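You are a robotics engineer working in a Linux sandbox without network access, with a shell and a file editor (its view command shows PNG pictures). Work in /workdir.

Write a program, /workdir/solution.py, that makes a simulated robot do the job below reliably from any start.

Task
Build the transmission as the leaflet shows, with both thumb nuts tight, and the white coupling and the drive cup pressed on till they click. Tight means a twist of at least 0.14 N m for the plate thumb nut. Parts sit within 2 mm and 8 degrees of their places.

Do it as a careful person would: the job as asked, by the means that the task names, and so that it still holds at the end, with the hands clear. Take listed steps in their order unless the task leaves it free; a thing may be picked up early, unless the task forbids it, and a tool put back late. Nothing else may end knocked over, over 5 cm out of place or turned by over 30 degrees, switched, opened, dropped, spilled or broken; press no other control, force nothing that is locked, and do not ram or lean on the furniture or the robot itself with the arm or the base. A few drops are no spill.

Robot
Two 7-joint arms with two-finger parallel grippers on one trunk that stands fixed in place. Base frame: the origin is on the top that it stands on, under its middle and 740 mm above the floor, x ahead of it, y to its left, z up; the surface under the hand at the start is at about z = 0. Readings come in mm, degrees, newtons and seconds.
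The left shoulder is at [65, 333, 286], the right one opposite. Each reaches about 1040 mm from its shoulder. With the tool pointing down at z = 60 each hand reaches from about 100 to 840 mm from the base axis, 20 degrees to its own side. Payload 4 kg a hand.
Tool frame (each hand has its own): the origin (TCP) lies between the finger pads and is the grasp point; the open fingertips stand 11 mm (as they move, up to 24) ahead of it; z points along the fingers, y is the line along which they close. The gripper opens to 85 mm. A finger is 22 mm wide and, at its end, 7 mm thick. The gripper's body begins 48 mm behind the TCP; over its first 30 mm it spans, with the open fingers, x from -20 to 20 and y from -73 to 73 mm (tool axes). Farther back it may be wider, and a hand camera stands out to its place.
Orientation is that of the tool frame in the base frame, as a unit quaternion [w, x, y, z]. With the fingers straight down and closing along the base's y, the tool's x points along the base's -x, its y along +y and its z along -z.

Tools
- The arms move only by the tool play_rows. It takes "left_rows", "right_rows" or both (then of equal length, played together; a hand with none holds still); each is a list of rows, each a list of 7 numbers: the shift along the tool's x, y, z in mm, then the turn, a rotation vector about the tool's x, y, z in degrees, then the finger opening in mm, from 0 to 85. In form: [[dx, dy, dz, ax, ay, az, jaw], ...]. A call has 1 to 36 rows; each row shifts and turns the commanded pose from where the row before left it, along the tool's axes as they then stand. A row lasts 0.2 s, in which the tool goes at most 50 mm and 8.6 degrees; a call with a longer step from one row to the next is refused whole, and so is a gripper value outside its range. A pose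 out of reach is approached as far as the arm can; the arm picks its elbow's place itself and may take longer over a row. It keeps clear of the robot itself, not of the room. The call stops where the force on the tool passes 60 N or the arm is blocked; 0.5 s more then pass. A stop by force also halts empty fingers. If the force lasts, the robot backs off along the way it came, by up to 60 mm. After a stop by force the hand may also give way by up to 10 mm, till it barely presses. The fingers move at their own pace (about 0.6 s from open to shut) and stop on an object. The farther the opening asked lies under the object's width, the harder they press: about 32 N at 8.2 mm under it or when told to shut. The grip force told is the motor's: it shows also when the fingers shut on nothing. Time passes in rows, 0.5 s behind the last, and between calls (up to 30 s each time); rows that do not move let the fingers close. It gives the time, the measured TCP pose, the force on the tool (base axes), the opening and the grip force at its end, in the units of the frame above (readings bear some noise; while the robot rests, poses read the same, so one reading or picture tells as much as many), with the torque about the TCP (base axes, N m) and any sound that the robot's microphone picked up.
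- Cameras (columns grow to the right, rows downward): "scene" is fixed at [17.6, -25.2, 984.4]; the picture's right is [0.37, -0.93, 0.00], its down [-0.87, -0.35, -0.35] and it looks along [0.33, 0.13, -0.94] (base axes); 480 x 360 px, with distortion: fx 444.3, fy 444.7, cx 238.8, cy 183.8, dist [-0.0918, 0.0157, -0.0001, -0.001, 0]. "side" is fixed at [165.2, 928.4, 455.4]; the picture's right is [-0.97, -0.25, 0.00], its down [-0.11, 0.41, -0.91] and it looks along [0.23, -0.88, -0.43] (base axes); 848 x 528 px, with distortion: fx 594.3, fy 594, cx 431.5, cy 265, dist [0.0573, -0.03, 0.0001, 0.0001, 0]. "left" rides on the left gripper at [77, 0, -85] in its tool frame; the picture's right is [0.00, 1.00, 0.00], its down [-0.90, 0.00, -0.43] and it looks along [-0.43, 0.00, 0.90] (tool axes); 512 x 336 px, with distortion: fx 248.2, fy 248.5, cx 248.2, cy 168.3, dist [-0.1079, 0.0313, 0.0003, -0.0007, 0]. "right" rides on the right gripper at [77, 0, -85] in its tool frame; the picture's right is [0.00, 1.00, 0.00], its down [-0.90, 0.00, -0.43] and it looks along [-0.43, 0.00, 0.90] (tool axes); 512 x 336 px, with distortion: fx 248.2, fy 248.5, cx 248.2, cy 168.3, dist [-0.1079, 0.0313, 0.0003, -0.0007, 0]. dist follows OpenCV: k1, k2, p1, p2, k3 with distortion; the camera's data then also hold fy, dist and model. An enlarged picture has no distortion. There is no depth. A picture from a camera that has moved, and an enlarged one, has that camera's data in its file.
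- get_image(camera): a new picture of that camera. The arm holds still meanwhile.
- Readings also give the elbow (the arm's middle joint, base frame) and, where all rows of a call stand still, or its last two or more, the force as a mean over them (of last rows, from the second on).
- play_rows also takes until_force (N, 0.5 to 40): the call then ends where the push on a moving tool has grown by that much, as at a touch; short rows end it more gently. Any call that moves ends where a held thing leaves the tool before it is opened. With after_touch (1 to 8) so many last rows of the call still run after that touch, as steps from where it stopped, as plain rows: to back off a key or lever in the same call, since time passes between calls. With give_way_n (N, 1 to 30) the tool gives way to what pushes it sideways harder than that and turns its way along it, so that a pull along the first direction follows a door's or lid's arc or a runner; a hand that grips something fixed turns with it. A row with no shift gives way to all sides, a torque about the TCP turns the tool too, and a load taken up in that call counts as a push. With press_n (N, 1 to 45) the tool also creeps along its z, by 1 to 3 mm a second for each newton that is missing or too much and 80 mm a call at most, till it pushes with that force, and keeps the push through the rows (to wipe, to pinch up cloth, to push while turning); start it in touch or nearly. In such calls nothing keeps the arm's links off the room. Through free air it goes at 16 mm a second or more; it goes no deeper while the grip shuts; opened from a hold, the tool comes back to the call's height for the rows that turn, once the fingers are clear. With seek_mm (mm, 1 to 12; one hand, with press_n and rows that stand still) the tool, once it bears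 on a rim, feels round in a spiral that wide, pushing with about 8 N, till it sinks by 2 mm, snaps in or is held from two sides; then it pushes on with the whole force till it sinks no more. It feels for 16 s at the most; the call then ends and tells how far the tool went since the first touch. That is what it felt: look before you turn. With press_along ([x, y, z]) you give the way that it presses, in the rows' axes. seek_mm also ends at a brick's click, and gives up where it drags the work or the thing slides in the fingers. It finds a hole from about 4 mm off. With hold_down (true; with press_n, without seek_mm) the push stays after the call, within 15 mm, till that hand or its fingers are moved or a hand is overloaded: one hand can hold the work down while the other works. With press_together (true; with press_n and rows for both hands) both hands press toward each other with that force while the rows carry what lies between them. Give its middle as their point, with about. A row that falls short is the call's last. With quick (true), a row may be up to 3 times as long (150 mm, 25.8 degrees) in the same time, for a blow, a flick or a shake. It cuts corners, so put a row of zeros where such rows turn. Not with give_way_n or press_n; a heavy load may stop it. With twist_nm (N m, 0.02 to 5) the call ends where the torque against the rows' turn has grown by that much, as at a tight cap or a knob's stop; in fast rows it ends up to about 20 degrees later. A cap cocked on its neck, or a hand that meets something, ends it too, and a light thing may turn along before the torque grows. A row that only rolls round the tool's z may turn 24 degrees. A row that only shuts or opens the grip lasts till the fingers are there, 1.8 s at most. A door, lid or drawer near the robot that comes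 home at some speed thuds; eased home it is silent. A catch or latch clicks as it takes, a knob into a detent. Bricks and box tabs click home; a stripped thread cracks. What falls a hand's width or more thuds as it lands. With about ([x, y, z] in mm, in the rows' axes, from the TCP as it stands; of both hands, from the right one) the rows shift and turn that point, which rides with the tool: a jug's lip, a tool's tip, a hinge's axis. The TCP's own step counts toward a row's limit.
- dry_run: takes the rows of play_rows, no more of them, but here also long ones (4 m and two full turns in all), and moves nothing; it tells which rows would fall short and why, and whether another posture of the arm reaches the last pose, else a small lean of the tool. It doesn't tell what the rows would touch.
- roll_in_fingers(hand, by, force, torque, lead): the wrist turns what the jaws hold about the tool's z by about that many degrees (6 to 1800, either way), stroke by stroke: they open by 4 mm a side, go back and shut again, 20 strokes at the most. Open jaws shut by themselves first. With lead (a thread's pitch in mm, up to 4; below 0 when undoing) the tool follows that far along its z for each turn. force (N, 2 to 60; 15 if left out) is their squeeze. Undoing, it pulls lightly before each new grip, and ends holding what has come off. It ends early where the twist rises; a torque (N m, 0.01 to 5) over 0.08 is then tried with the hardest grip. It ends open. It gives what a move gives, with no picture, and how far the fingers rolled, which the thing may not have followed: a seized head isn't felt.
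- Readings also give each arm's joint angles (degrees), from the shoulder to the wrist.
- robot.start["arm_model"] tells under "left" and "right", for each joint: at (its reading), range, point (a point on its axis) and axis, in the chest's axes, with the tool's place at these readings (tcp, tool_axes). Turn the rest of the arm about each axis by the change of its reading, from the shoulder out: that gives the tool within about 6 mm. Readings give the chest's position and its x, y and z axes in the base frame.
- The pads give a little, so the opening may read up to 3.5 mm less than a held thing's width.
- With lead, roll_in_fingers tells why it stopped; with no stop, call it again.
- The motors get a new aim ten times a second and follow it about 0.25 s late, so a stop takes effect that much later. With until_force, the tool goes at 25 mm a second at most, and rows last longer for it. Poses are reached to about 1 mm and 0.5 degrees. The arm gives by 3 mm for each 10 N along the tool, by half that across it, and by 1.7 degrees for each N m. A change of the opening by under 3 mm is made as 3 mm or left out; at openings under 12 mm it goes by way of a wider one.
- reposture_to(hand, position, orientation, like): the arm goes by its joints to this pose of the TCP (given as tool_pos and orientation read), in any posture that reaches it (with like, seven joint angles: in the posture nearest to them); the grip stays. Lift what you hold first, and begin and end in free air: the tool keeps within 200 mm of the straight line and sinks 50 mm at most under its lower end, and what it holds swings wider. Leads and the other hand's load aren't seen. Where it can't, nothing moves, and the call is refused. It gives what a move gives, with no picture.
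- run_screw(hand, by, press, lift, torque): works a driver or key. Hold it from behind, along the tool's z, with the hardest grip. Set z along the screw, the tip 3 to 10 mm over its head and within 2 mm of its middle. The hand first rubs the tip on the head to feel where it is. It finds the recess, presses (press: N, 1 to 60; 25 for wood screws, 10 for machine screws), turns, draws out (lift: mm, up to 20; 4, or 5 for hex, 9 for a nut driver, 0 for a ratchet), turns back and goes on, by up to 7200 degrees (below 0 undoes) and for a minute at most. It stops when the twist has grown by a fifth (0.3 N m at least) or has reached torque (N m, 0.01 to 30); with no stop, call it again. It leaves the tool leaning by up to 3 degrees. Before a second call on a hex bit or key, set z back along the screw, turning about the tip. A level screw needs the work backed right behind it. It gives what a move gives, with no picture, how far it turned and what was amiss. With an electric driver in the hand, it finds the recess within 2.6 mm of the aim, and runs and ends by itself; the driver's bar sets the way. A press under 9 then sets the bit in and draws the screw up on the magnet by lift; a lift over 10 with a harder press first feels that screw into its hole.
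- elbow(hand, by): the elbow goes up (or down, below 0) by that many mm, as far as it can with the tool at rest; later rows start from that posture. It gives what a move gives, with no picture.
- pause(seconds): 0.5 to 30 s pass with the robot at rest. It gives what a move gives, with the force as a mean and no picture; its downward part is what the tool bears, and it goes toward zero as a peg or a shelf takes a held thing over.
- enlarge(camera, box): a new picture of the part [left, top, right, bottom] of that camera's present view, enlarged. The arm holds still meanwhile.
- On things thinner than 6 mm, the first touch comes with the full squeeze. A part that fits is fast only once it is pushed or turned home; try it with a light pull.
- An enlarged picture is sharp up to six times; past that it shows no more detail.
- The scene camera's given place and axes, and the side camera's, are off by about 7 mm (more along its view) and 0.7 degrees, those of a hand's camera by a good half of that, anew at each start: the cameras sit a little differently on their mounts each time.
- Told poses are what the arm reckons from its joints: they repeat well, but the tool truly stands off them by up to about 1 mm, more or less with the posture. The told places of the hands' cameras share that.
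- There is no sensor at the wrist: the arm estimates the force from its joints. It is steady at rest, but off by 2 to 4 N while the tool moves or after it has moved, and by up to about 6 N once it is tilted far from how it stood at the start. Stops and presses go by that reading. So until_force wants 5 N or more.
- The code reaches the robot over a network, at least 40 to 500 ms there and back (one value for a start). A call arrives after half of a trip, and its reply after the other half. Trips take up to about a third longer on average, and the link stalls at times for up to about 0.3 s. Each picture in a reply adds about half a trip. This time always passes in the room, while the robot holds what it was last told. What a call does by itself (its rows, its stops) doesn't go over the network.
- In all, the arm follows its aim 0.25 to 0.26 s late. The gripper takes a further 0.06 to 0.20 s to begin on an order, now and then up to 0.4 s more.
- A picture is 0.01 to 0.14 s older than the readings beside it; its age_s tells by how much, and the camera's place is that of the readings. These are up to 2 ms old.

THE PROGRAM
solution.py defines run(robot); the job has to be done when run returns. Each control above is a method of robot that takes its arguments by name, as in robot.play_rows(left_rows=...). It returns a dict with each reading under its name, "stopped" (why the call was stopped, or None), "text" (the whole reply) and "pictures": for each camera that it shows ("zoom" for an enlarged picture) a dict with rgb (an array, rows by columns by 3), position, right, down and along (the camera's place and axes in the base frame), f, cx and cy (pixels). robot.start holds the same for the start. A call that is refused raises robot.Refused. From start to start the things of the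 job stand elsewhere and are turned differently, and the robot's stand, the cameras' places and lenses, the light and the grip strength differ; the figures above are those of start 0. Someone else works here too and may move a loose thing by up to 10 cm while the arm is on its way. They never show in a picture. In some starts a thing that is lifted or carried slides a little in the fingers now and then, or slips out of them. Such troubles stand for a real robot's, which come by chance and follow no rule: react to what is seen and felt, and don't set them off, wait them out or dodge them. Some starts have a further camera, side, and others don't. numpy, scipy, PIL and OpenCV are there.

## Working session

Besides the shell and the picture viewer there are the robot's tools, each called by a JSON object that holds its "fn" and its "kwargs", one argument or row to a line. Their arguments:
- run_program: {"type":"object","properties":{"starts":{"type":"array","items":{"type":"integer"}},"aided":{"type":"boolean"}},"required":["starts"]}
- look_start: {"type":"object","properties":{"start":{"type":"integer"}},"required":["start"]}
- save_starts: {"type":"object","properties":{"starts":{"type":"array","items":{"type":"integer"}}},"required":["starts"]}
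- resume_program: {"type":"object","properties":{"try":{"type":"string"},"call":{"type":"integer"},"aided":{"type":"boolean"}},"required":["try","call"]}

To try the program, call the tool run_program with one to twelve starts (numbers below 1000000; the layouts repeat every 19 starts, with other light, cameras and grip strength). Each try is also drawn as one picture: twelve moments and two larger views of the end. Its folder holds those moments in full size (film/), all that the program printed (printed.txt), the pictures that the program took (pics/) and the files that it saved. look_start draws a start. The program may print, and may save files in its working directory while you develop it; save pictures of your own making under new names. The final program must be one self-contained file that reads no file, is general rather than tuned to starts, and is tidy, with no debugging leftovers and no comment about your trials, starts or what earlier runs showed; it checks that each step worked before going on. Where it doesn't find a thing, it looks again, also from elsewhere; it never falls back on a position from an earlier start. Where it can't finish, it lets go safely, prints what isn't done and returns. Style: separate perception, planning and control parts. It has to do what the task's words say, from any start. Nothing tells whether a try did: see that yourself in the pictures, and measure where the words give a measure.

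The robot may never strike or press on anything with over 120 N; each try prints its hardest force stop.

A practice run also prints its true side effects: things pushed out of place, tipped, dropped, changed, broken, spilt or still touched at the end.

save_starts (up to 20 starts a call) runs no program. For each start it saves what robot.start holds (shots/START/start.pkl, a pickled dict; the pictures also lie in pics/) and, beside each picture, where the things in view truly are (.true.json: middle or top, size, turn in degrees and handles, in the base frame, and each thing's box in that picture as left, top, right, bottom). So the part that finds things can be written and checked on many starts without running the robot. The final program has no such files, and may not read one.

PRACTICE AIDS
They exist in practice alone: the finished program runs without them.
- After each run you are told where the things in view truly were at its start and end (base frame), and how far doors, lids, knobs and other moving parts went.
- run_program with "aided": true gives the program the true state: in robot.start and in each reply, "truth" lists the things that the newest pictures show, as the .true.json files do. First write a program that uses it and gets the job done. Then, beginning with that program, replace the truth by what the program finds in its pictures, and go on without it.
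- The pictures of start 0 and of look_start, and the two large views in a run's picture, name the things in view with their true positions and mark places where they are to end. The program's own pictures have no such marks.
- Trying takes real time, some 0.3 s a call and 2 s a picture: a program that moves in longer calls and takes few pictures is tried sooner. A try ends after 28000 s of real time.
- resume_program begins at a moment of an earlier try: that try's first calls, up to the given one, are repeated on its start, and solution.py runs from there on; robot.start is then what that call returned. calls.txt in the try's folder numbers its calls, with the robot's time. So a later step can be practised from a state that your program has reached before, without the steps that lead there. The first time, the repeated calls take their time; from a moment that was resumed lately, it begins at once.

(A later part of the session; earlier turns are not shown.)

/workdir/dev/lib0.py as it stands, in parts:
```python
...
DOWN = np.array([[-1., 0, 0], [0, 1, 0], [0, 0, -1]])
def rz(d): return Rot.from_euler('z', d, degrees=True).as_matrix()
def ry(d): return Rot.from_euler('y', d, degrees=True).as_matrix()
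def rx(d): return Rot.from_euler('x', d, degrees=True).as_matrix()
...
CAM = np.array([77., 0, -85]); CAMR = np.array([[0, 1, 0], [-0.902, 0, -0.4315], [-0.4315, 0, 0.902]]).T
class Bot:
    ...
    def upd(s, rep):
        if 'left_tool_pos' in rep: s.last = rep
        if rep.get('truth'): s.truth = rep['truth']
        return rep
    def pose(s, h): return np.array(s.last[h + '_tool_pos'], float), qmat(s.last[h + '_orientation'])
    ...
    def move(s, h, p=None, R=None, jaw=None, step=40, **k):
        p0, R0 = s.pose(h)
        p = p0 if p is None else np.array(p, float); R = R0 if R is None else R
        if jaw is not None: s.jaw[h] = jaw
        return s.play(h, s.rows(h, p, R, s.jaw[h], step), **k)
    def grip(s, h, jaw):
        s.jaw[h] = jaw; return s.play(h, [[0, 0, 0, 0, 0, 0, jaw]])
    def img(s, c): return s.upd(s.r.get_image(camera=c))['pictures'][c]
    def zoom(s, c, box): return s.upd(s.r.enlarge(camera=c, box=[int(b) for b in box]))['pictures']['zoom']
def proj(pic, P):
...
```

View /tmp/leaf.png

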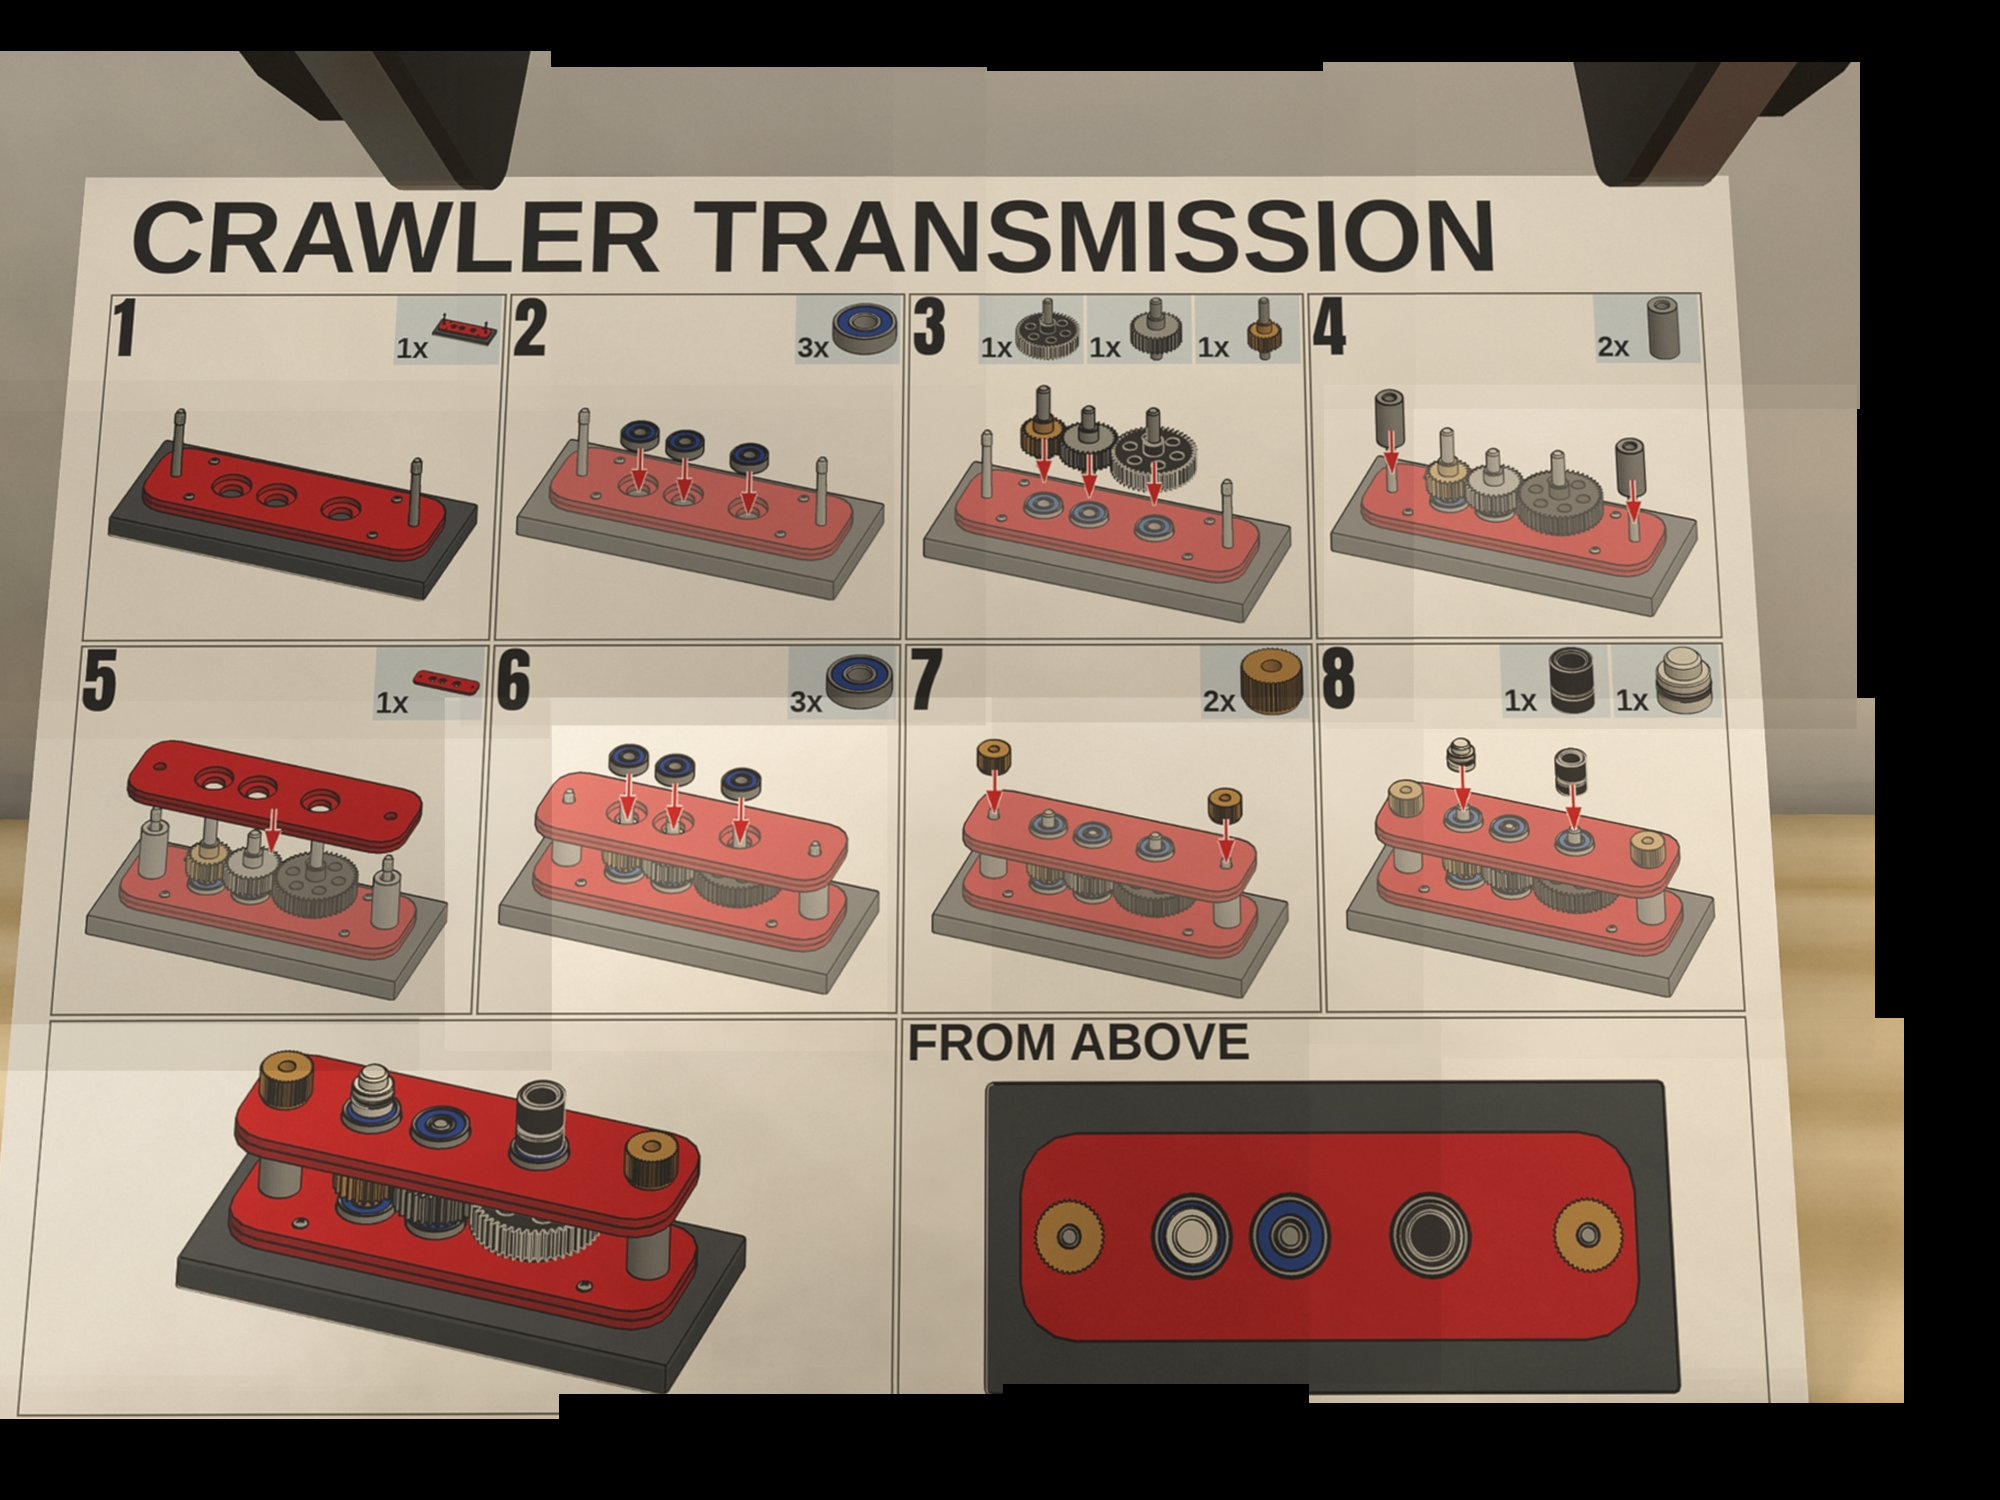

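```bash
cd /workdir; cat >> dev/lib0.py <<'E'
def zoom_at(b, cam, pic, P, w=86):
    u, v = proj(pic, P); H, W = pic['rgb'].shape[:2]; h = w * H / W
    u = min(max(u, w / 2), W - w / 2); v = min(max(v, h / 2), H - h / 2)
    return b.zoom(cam, [u - w / 2, v - h / 2, u + w / 2, v + h / 2])
def cam_look(P, dist, yaw=0, tilt=0, up=0):
    R = rz(yaw) @ ry(-tilt) @ DOWN
    d = R @ CAMR @ np.array([0, -math.tan(math.radians(up)), 1.]); d /= np.linalg.norm(d)
    return np.array(P, float) - dist * d - R @ CAM, R
E
cat dev/lib0.py - > solution.py <<'E'
def run(robot):
    b = Bot(robot)
    out={}
    side=robot.start['pictures']['side']
    for n,P,w in (('s_small',[530,352,28],142),('s_idler',[178,469,24],142),('s_large',[376,227,35],142),('s_bear',[270,375,18],142),('s_base',[336,100,35],142),('s_nut',[205,40,7],142),('s_sleeve',[205,227,23],142),('s_plate',[360,-150,23],142)):
        out[n]=zoom_at(b,'side',side,P,w)
    b.move('left',[411,420,300])
    def look(h,n,P,dist,yaw=0,tilt=0,up=10,w=86):
        p,R=cam_look(P,dist,yaw,tilt,up)
        b.move(h,[*b.pose(h)[0][:2],200]); b.move(h,[p[0],p[1],200],R); b.move(h,p,R)
        pic=b.img(h); out[n+'_full']=pic; out[n]=zoom_at(b,h,pic,P,w)
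    look('right','base_top',[336,82,20],230,0,-15,10,230)
    look('right','base_top2',[336,100,20],200,0,-15,10,86)
    look('right','base_obl',[336,155,40],190,0,20,10,120)
    look('right','plate_top',[398,-151,23],230,0,-15,10,230)
    look('right','plate_top2',[398,-130,23],200,0,10,10,86)
    look('right','cup',[300,-180,20],170,0,10,10,120)
    look('right','coup',[242,47,8],170,0,10,10,86)
    look('right','nut',[205,-18,8],170,0,10,10,86)
    pickle.dump(out,open('pics.pkl','wb'))
E
```

```text
(no output)
```

{"fn": "run_program", "kwargs": {
  "starts": [0],
  "aided": true
}}

```text
start 0: the program ran to its end; ended at 37 s after 49 calls; force stops 0; side effects: none; picture: runs/005_start0/film.png
truly, at the start (base frame, mm): transmission base middle [336.0, 82.0, 35.0], turned -87.0 degrees; sealed bearing middle [296.0, 375.0, 18.0], turned -90.0 degrees; sealed bearing middle [296.0, 319.0, 18.0], turned -90.0 degrees; sealed bearing middle [296.0, 263.0, 18.0], turned -90.0 degrees; sealed bearing middle [244.0, 375.0, 18.0], turned -90.0 degrees; sealed bearing middle [244.0, 319.0, 18.0], turned -90.0 degrees; sealed bearing middle [244.0, 263.0, 18.0], turned -90.0 degrees; small gear middle [530.0, 352.0, 28.0], turned -75.0 degrees; idler gear middle [178.0, 469.0, 24.0], turned 87.0 degrees; large gear middle [376.0, 227.0, 35.0], turned -164.0 degrees; pillar sleeve middle [205.0, 227.0, 23.0], turned 164.0 degrees; pillar sleeve middle [105.0, 228.0, 16.0], turned 18.0 degrees; upper plate middle [398.0, -151.0, 19.0], turned -90.0 degrees; plate thumb nut middle [205.0, -18.0, 7.0], turned 27.0 degrees; plate thumb nut middle [184.0, 85.0, 7.0], turned -22.0 degrees; motor coupling middle [242.0, 47.0, 8.0], turned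 118.0 degrees
truly, at the end (base frame, mm): transmission base middle [336.0, 82.0, 35.0], turned -87.0 degrees; sealed bearing middle [296.0, 375.0, 18.0], turned -90.0 degrees; sealed bearing middle [296.0, 319.0, 18.0], turned -90.0 degrees; sealed bearing middle [296.0, 263.0, 18.0], turned -90.0 degrees; sealed bearing middle [244.0, 375.0, 18.0], turned -90.0 degrees; sealed bearing middle [244.0, 319.0, 18.0], turned -90.0 degrees; sealed bearing middle [244.0, 263.0, 18.0], turned -90.0 degrees; small gear middle [530.0, 352.0, 28.0], turned -75.0 degrees; idler gear middle [178.0, 469.0, 24.0], turned 87.0 degrees; large gear middle [376.0, 227.0, 35.0], turned -164.0 degrees; pillar sleeve middle [205.0, 227.0, 23.0], turned 164.0 degrees; pillar sleeve middle [105.0, 228.0, 16.0], turned 18.0 degrees; upper plate middle [398.0, -151.0, 19.0], turned -90.0 degrees; plate thumb nut middle [205.0, -18.0, 7.0], turned 27.0 degrees; plate thumb nut middle [184.0, 85.0, 7.0], turned -22.0 degrees; motor coupling middle [242.0, 47.0, 8.0], turned 118.0 degrees
```

```bash
cd /workdir; cat > dev/mont.py <<'E'
import numpy as np, cv2
def mont(ims, cols, path, size=None, labels=None):
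    ims=[i['rgb'] if isinstance(i,dict) else i for i in ims]
    if size is None: size=(max(i.shape[1] for i in ims),max(i.shape[0] for i in ims))
    rows=(len(ims)+cols-1)//cols
    W=np.zeros((rows*size[1],cols*size[0],3),np.uint8)
    for k,im in enumerate(ims):
        if im.ndim==2: im=np.dstack([im]*3)
        s=min(size[0]/im.shape[1],size[1]/im.shape[0])
        im=cv2.resize(im,None,fx=s,fy=s,interpolation=cv2.INTER_AREA if s<1 else cv2.INTER_CUBIC)[:size[1],:size[0]].copy()
        if labels: cv2.putText(im,str(labels[k]),(3,14),0,0.45,(255,255,0),1)
        y,x=size[1]*(k//cols),size[0]*(k%cols); W[y:y+im.shape[0],x:x+im.shape[1]]=im
    cv2.imwrite(path,W[...,::-1])
E
python3 - <<'E'
import pickle,sys
sys.path.insert(0,'dev')
from mont import mont
o=pickle.load(open('runs/005_start0/pics.pkl','rb'))
k=[n for n in o if n.startswith('s_')]
mont([o[n] for n in k],3,'/tmp/a.png',(640,400),k)
k=[n for n in o if not n.startswith('s_') and 'full' not in n]
mont([o[n] for n in k],3,'/tmp/b.png',(640,420),k)
E
```

```text
(no output)
```

View /tmp/a.png

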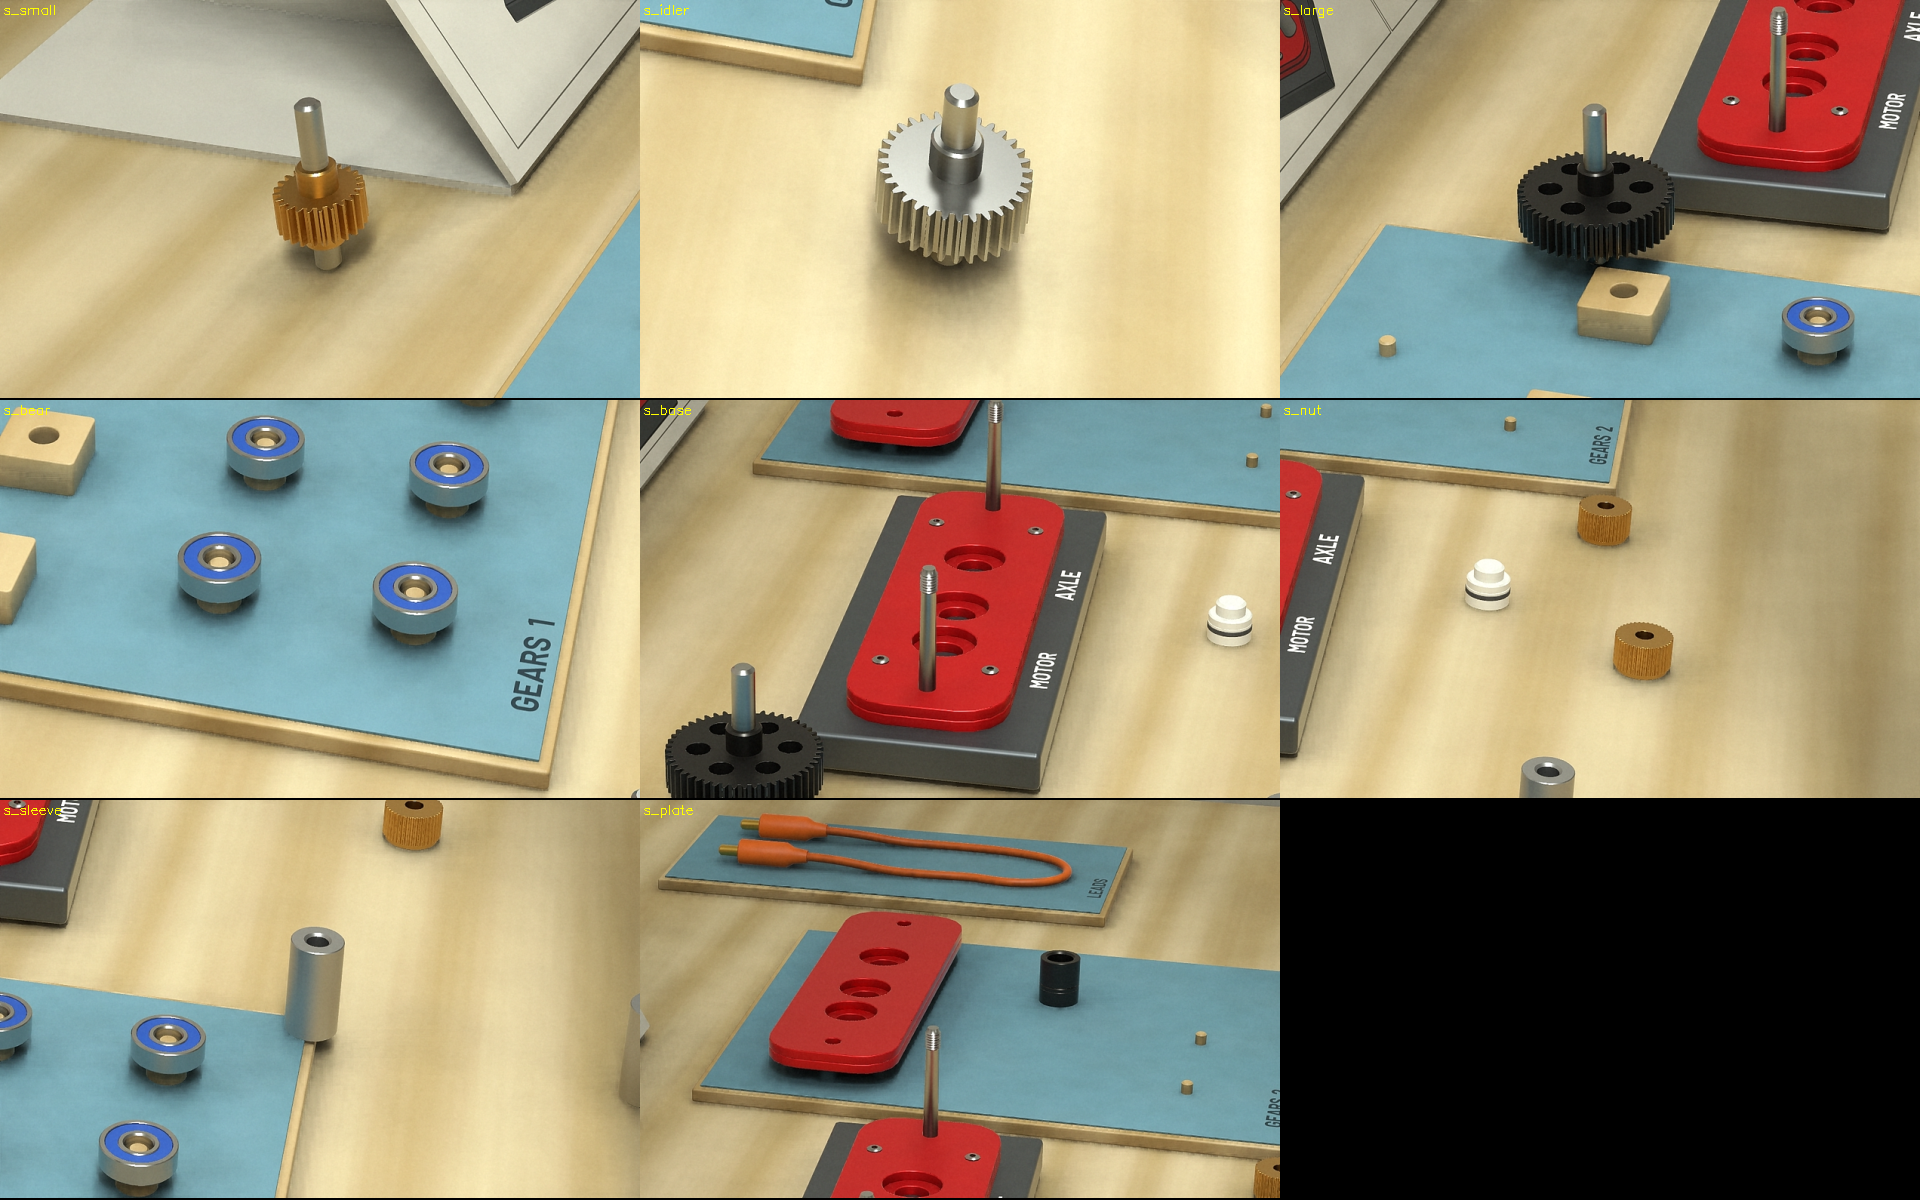

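View /tmp/b.png

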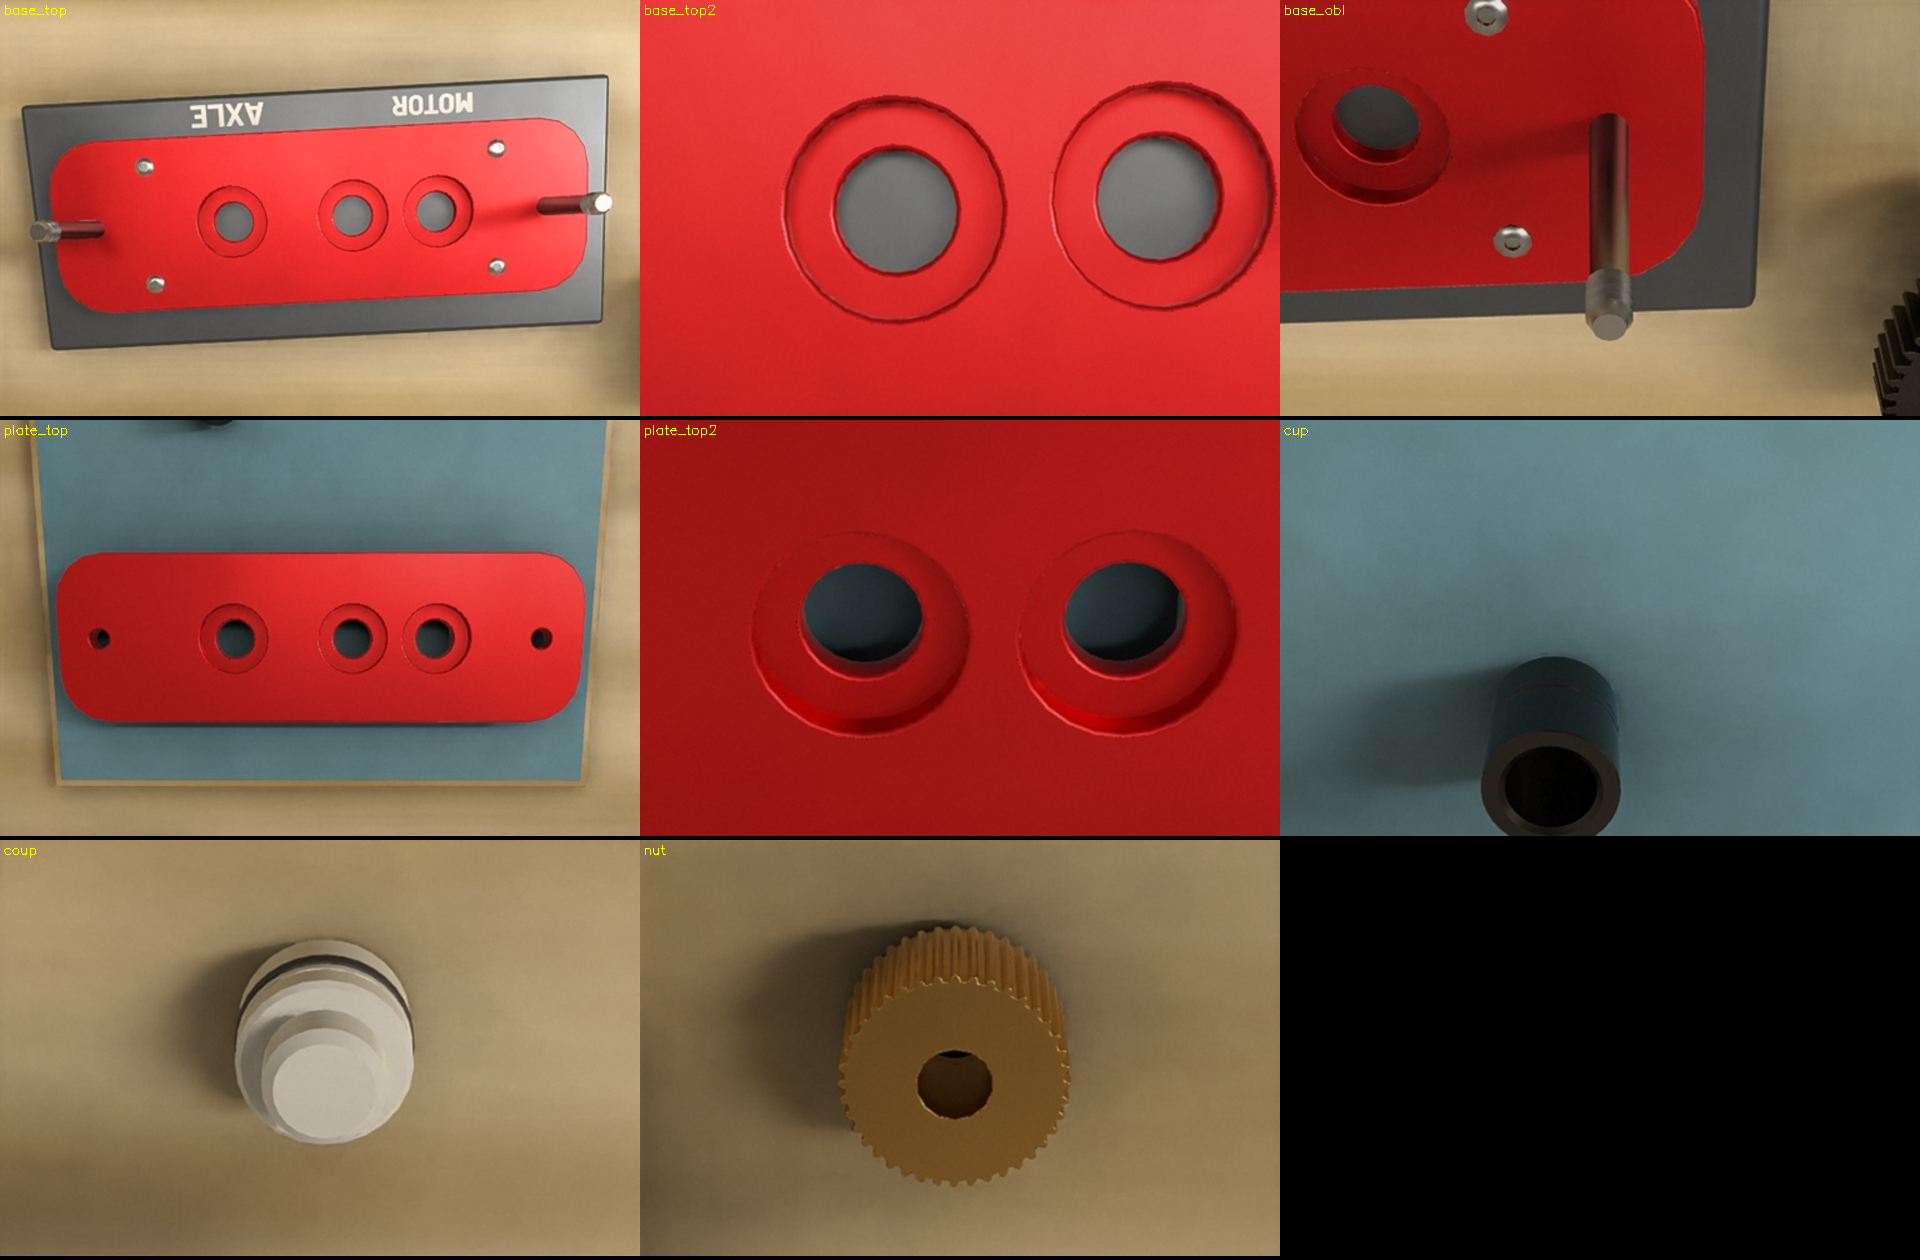

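```bash
cd /workdir; cat dev/lib0.py - > solution.py <<'E'
def run(robot):
    b = Bot(robot)
    out={}
    def rec(n,h,pic):
        pic['tool']=b.pose(h); pic['w']=b.last[h+'_grip_width']; pic['q']=b.last[h+'_joint angles']; out[n]=pic; return pic
    def hop(h,p,R,z=220):
        b.move(h,[*b.pose(h)[0][:2],max(z,b.pose(h)[0][2])]); b.move(h,[p[0],p[1],z],R); b.move(h,p,R)
    def look(h,n,P,dist,yaw=0,tilt=0,up=10,w=86):
        p,R=cam_look(P,dist,yaw,tilt,up)
        hop(h,p,R)
        pic=b.img(h); rec(n+'_full',h,pic); rec(n,h,zoom_at(b,h,pic,P,w))
    b.move('left',[411,450,300])
    for h in ('right','left'):
        hop(h,[336,82,110],DOWN)
        for yaw in (0,40,80,-40,-80):
            b.move(h,[336,82,110],rz(yaw)@DOWN)
            pic=rec(f'cal_{h}_{yaw}_full',h,b.img(h)); rec(f'cal_{h}_{yaw}',h,zoom_at(b,h,pic,[336,82,22],250))
            print(h,yaw,b.last[h+'_joint angles'])
        for k,(p,R) in enumerate((([336,82,200],DOWN),([400,82,120],ry(20)@DOWN),([270,82,120],ry(-20)@DOWN),([336,120,130],rx(-20)@DOWN),([336,42,130],rx(20)@DOWN))):
            b.move(h,p,R)
            pic=rec(f'cal_{h}_t{k}_full',h,b.img(h)); rec(f'cal_{h}_t{k}',h,zoom_at(b,h,pic,[336,82,22],250))
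        b.move(h,[336,82,200],DOWN)
        hop(h,[400,-300 if h=='right' else 400,250],DOWN)
    # gripper seen by the other hand
    b.move('right',[400,-100,250],DOWN)
    b.move('left',[400,100,180],rz(-90)@ry(-64.4)@DOWN)
    print(b.last['text'])
    for w in (85,60,40,22,10,0):
        b.grip('right',w); b.upd(robot.pause(seconds=0.5))
        b.move('right',[400,-100,200],rz(90)@DOWN)
        z=rec(f'grip_{w}','left',b.zoom('left',[100,0,412,205])); z['other']=b.pose('right'); z['ow']=b.last['right_grip_width']
        rec(f'own_{w}','right',b.img('right'))
    b.move('right',[400,-100,200],DOWN)
    z=rec('grip_side','left',b.img('left')); z['other']=b.pose('right')
    side=robot.start['pictures']['side']
    z=rec('grip_side2','left',zoom_at(b,'side',side,[400,-100,300],300)); z['other']=b.pose('right')
    b.move('left',[400,300,280],DOWN)
    b.move('right',[300,-100,280],rz(180-20)@DOWN)
    rec('pole','right',b.img('right'))
    rec('pole_side','right',b.img('side'))
    pickle.dump(out,open('pics.pkl','wb'))
E
```

```text
(no output)
```

{"fn": "run_program", "kwargs": {
  "starts": [0],
  "aided": true
}}

```text
start 0: the program ran to its end; ended at 111 s after 114 calls; force stops 0; side effects: none; picture: runs/006_start0/film.png
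truly, at the start (base frame, mm): transmission base middle [336.0, 82.0, 35.0], turned -87.0 degrees; sealed bearing middle [296.0, 375.0, 18.0], turned -90.0 degrees; sealed bearing middle [296.0, 319.0, 18.0], turned -90.0 degrees; sealed bearing middle [296.0, 263.0, 18.0], turned -90.0 degrees; sealed bearing middle [244.0, 375.0, 18.0], turned -90.0 degrees; sealed bearing middle [244.0, 319.0, 18.0], turned -90.0 degrees; sealed bearing middle [244.0, 263.0, 18.0], turned -90.0 degrees; small gear middle [530.0, 352.0, 28.0], turned -75.0 degrees; idler gear middle [178.0, 469.0, 24.0], turned 87.0 degrees; large gear middle [376.0, 227.0, 35.0], turned -164.0 degrees; pillar sleeve middle [205.0, 227.0, 23.0], turned 164.0 degrees; pillar sleeve middle [105.0, 228.0, 16.0], turned 18.0 degrees; upper plate middle [398.0, -151.0, 19.0], turned -90.0 degrees; plate thumb nut middle [205.0, -18.0, 7.0], turned 27.0 degrees; plate thumb nut middle [184.0, 85.0, 7.0], turned -22.0 degrees; motor coupling middle [242.0, 47.0, 8.0], turned 118.0 degrees
truly, at the end (base frame, mm): transmission base middle [336.0, 82.0, 35.0], turned -87.0 degrees; sealed bearing middle [296.0, 375.0, 18.0], turned -90.0 degrees; sealed bearing middle [296.0, 319.0, 18.0], turned -90.0 degrees; sealed bearing middle [296.0, 263.0, 18.0], turned -90.0 degrees; sealed bearing middle [244.0, 375.0, 18.0], turned -90.0 degrees; sealed bearing middle [244.0, 319.0, 18.0], turned -90.0 degrees; sealed bearing middle [244.0, 263.0, 18.0], turned -90.0 degrees; small gear middle [530.0, 352.0, 28.0], turned -75.0 degrees; idler gear middle [178.0, 469.0, 24.0], turned 87.0 degrees; large gear middle [376.0, 227.0, 35.0], turned -164.0 degrees; pillar sleeve middle [205.0, 227.0, 23.0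], turned 164.0 degrees; pillar sleeve middle [105.0, 228.0, 16.0], turned 18.0 degrees; upper plate middle [398.0, -151.0, 19.0], turned -90.0 degrees; plate thumb nut middle [205.0, -18.0, 7.0], turned 27.0 degrees; plate thumb nut middle [184.0, 85.0, 7.0], turned -22.0 degrees; motor coupling middle [242.0, 47.0, 8.0], turned 118.0 degrees
right 0 [53.4, 37.2, -4.0, 92.8, 3.0, 49.8, 121.4]
right 40 [46.9, 38.5, -14.5, 92.1, 11.4, 51.0, 154.6]
right 80 [31.1, 45.0, -42.7, 91.6, 35.1, 57.3, 174.9]
right -40 [46.5, 38.5, -15.2, 92.0, 12.1, 51.2, 73.7]
right -80 [52.8, 37.5, -5.2, 92.6, 4.1, 50.0, 40.7]
left 0 [92.5, 55.8, 88.0, 118.4, -59.5, 73.1, -159.4]
left 40 [85.1, 90.1, 121.8, 118.9, -73.7, 117.4, -175.5]
left 80 [85.0, 90.0, 121.7, 119.1, -73.6, 117.4, -175.7]
left -40 [91.6, 71.0, 102.7, 118.7, -67.2, 91.7, -110.3]
left -80 [92.5, 66.0, 98.3, 118.8, -65.2, 85.4, -72.9]
t: 75.2
left_tool_pos: [399.3, 99.6, 180.2]
left_orientation: [0.378, 0.599, 0.596, -0.378]
left_ft_force: [1.5, -1.1, -1.8]
left_ft_torque: [-0.23, 0.27, -0.34]
left_grip_width: 85.1
left_grasp_force: 0.0
left_joint angles: [21.1, 44.5, 41.8, 127.5, -80.5, 94.8, -10.5]
left_elbow: [341.1, 228.8, 583.0]
right_tool_pos: [400.6, -100.6, 251.4]
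right_orientation: [0.003, -0.001, 1.0, 0.001]
right_ft_force: [-0.2, 0.8, -0.9]
right_ft_torque: [-0.16, 0.0, 0.03]
right_grip_width: 85.1
right_grasp_force: 0.0
right_joint angles: [22.6, 17.7, -14.9, 96.7, 5.0, 65.9, 141.3]
right_elbow: [179.0, -286.9, 687.0]
left joints allow a turn about the tool's z of: [190.0, -160.0]
chest position: [0.0, -0.1, 285.7]
chest axes: [[1.0, 0.0, 0.0], [0.0, 1.0, 0.0], [0.0, 0.0, 1.0]]
```

```bash
cd /workdir; python3 - <<'E'
import pickle,sys
sys.path.insert(0,'dev')
from mont import mont
o=pickle.load(open('runs/006_start0/pics.pkl','rb'))
k=['grip_85','grip_40','grip_22','grip_0','own_85','own_22','own_0','grip_side','grip_side2','pole','pole_side','cal_right_0']
mont([o[n] for n in k],3,'/tmp/a.png',(600,394),k)
for n in o:
    if n.startswith('grip_') : print(n,o[n].get('ow'),o[n]['other'][0],o[n]['position'],o[n]['along'])
E
```

```text
grip_85 85.1 [400.9 -99.3 199.4] [399.1 208.2 147.4] [-0.0016 -1.      0.0024]
grip_60 60.0 [400.6 -99.8 200.2] [399.  208.2 147.3] [-0.0016 -1.      0.0025]
grip_40 39.9 [399.9 -99.6 200.1] [399.  208.2 147.3] [-0.0016 -1.      0.0025]
grip_22 22.0 [399.9 -99.8 200. ] [399.  208.3 147.3] [-0.0016 -1.      0.0025]
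grip_10 9.9 [ 400.  -100.   199.8] [399.  208.2 147.3] [-0.0017 -1.      0.0025]
grip_0 0.0 [ 399.9 -100.1  200.7] [399.  208.2 147.3] [-0.0016 -1.      0.0026]
grip_side None [400.1 -99.9 198.9] [399.  208.2 147.3] [-0.0017 -1.      0.0025]
grip_side2 None [400.1 -99.9 198.9] [165.2 928.4 455.4] [ 0.2254 -0.8766 -0.4252]
```

View /tmp/a.png

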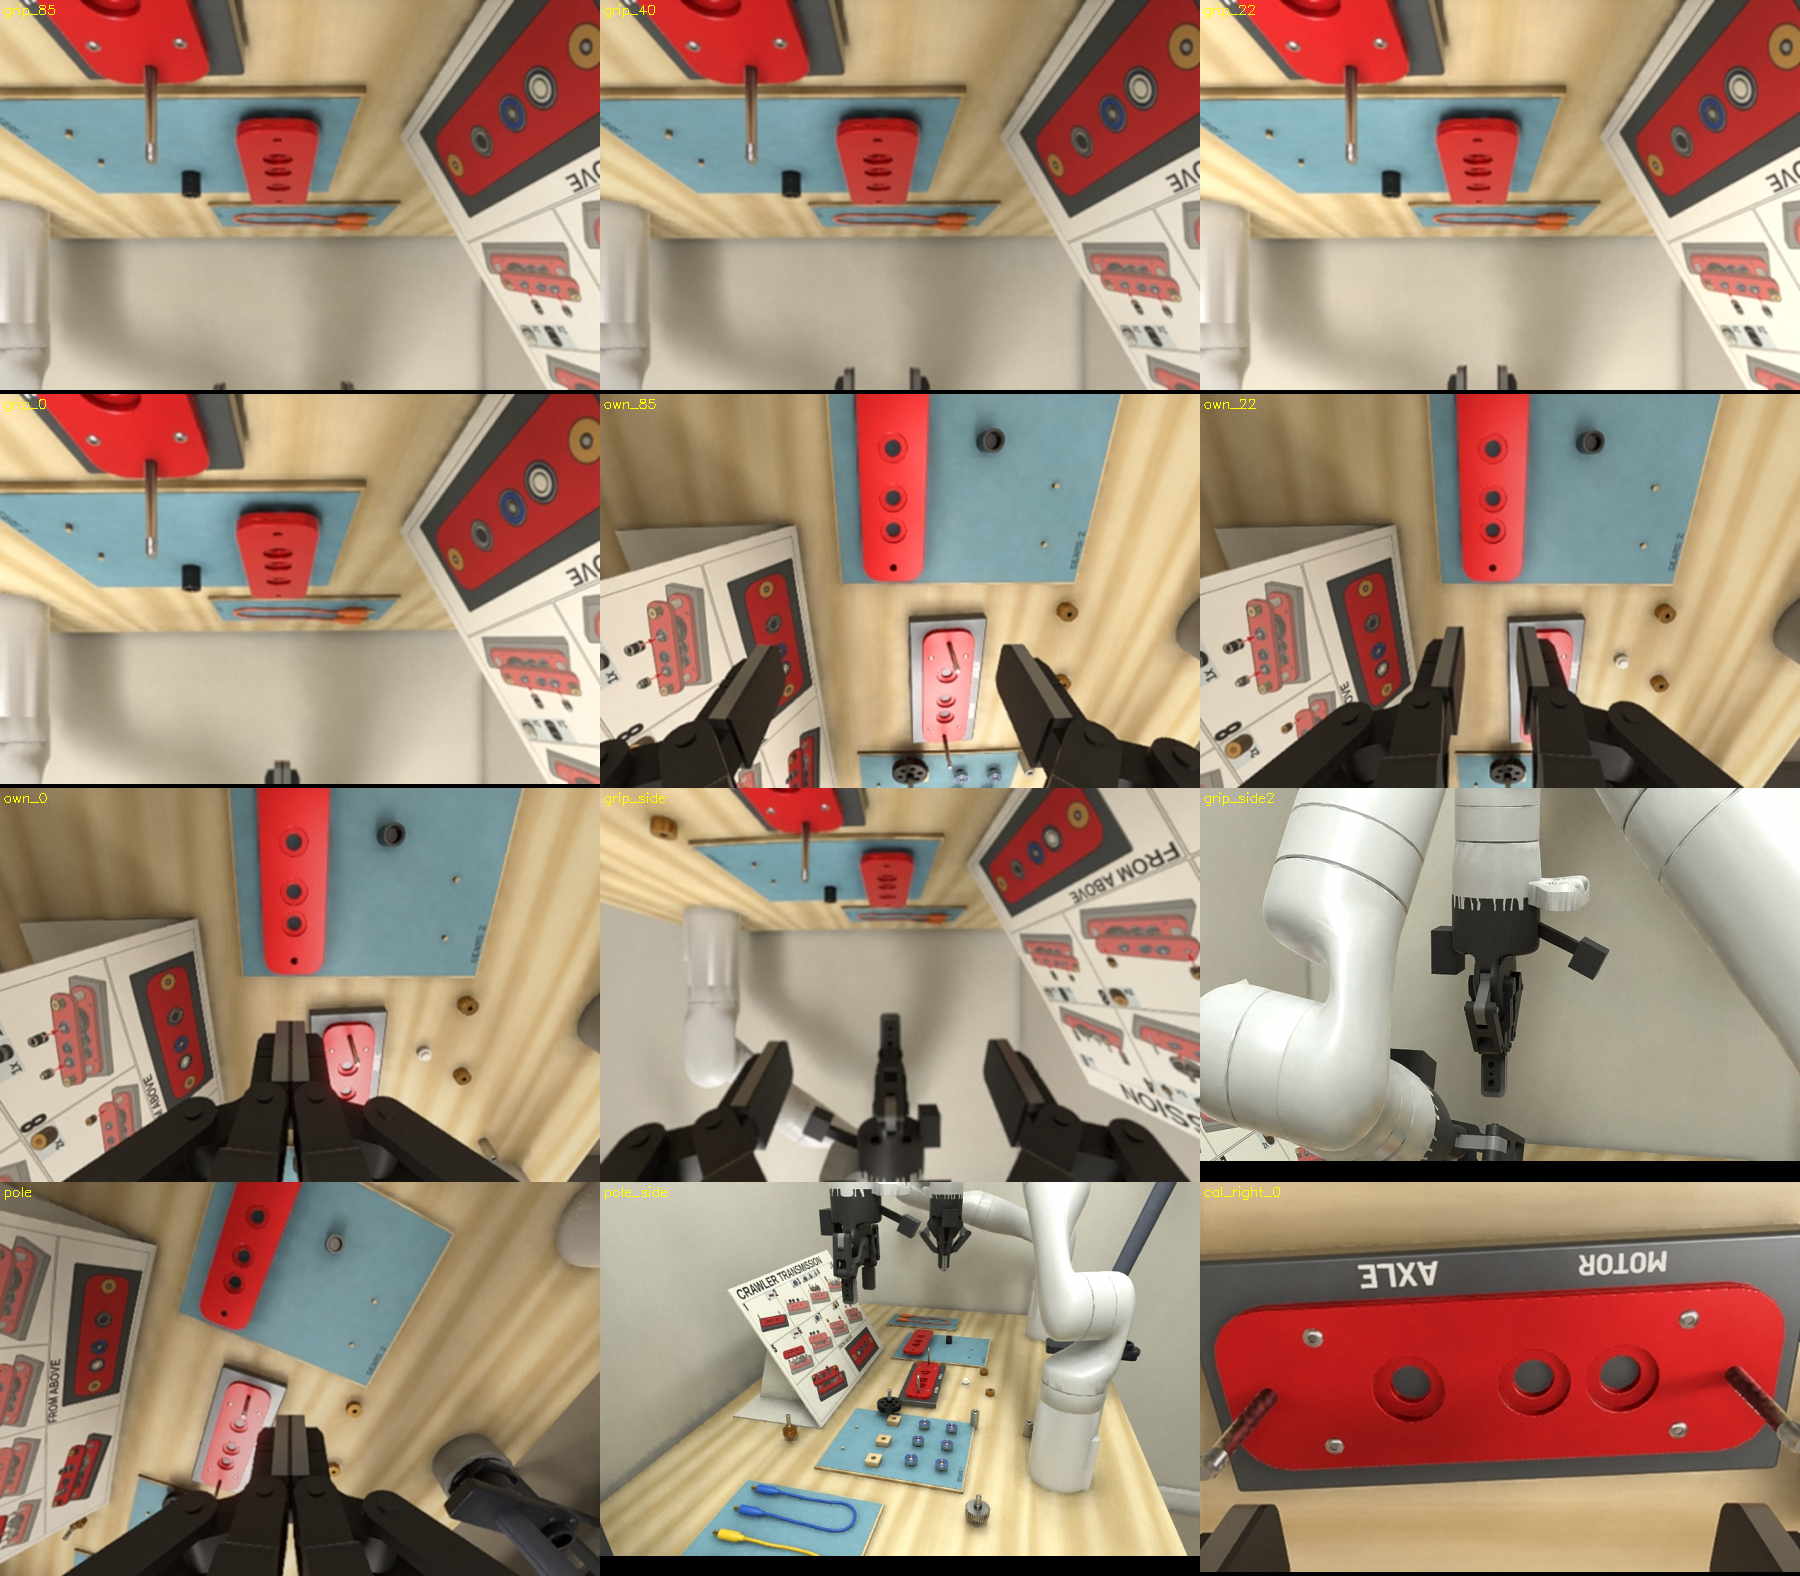

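```bash
cd /workdir; python3 - <<'E'
import pickle,sys,numpy as np,cv2
sys.path.insert(0,'dev')
from lib0 import *
from mont import mont
o=pickle.load(open('runs/005_start0/pics.pkl','rb'))
def rect(pic,c,yaw,z,s=8,W=200,H=90):
    u,v=np.meshgrid((np.arange(W*s)/s-W/2),(np.arange(H*s)/s-H/2))
    P=np.stack([u,-v,0*u],-1)@rz(yaw).T+[c[0],c[1],z]
    uv=proj(pic,P).astype(np.float32)
    im=cv2.remap(pic['rgb'],uv[...,0],uv[...,1],cv2.INTER_CUBIC)
    for k in range(0,W,10): cv2.line(im,(k*s,0),(k*s,12),(255,255,0)); cv2.putText(im,str(k-W//2),(k*s,24),0,0.4,(255,255,0))
    return im
mont([rect(o['base_top'],(336,82),-87,22),rect(o['plate_top'],(398,-151),-90,23)],1,'/tmp/a.png')
E
```

```text
(no output)
```

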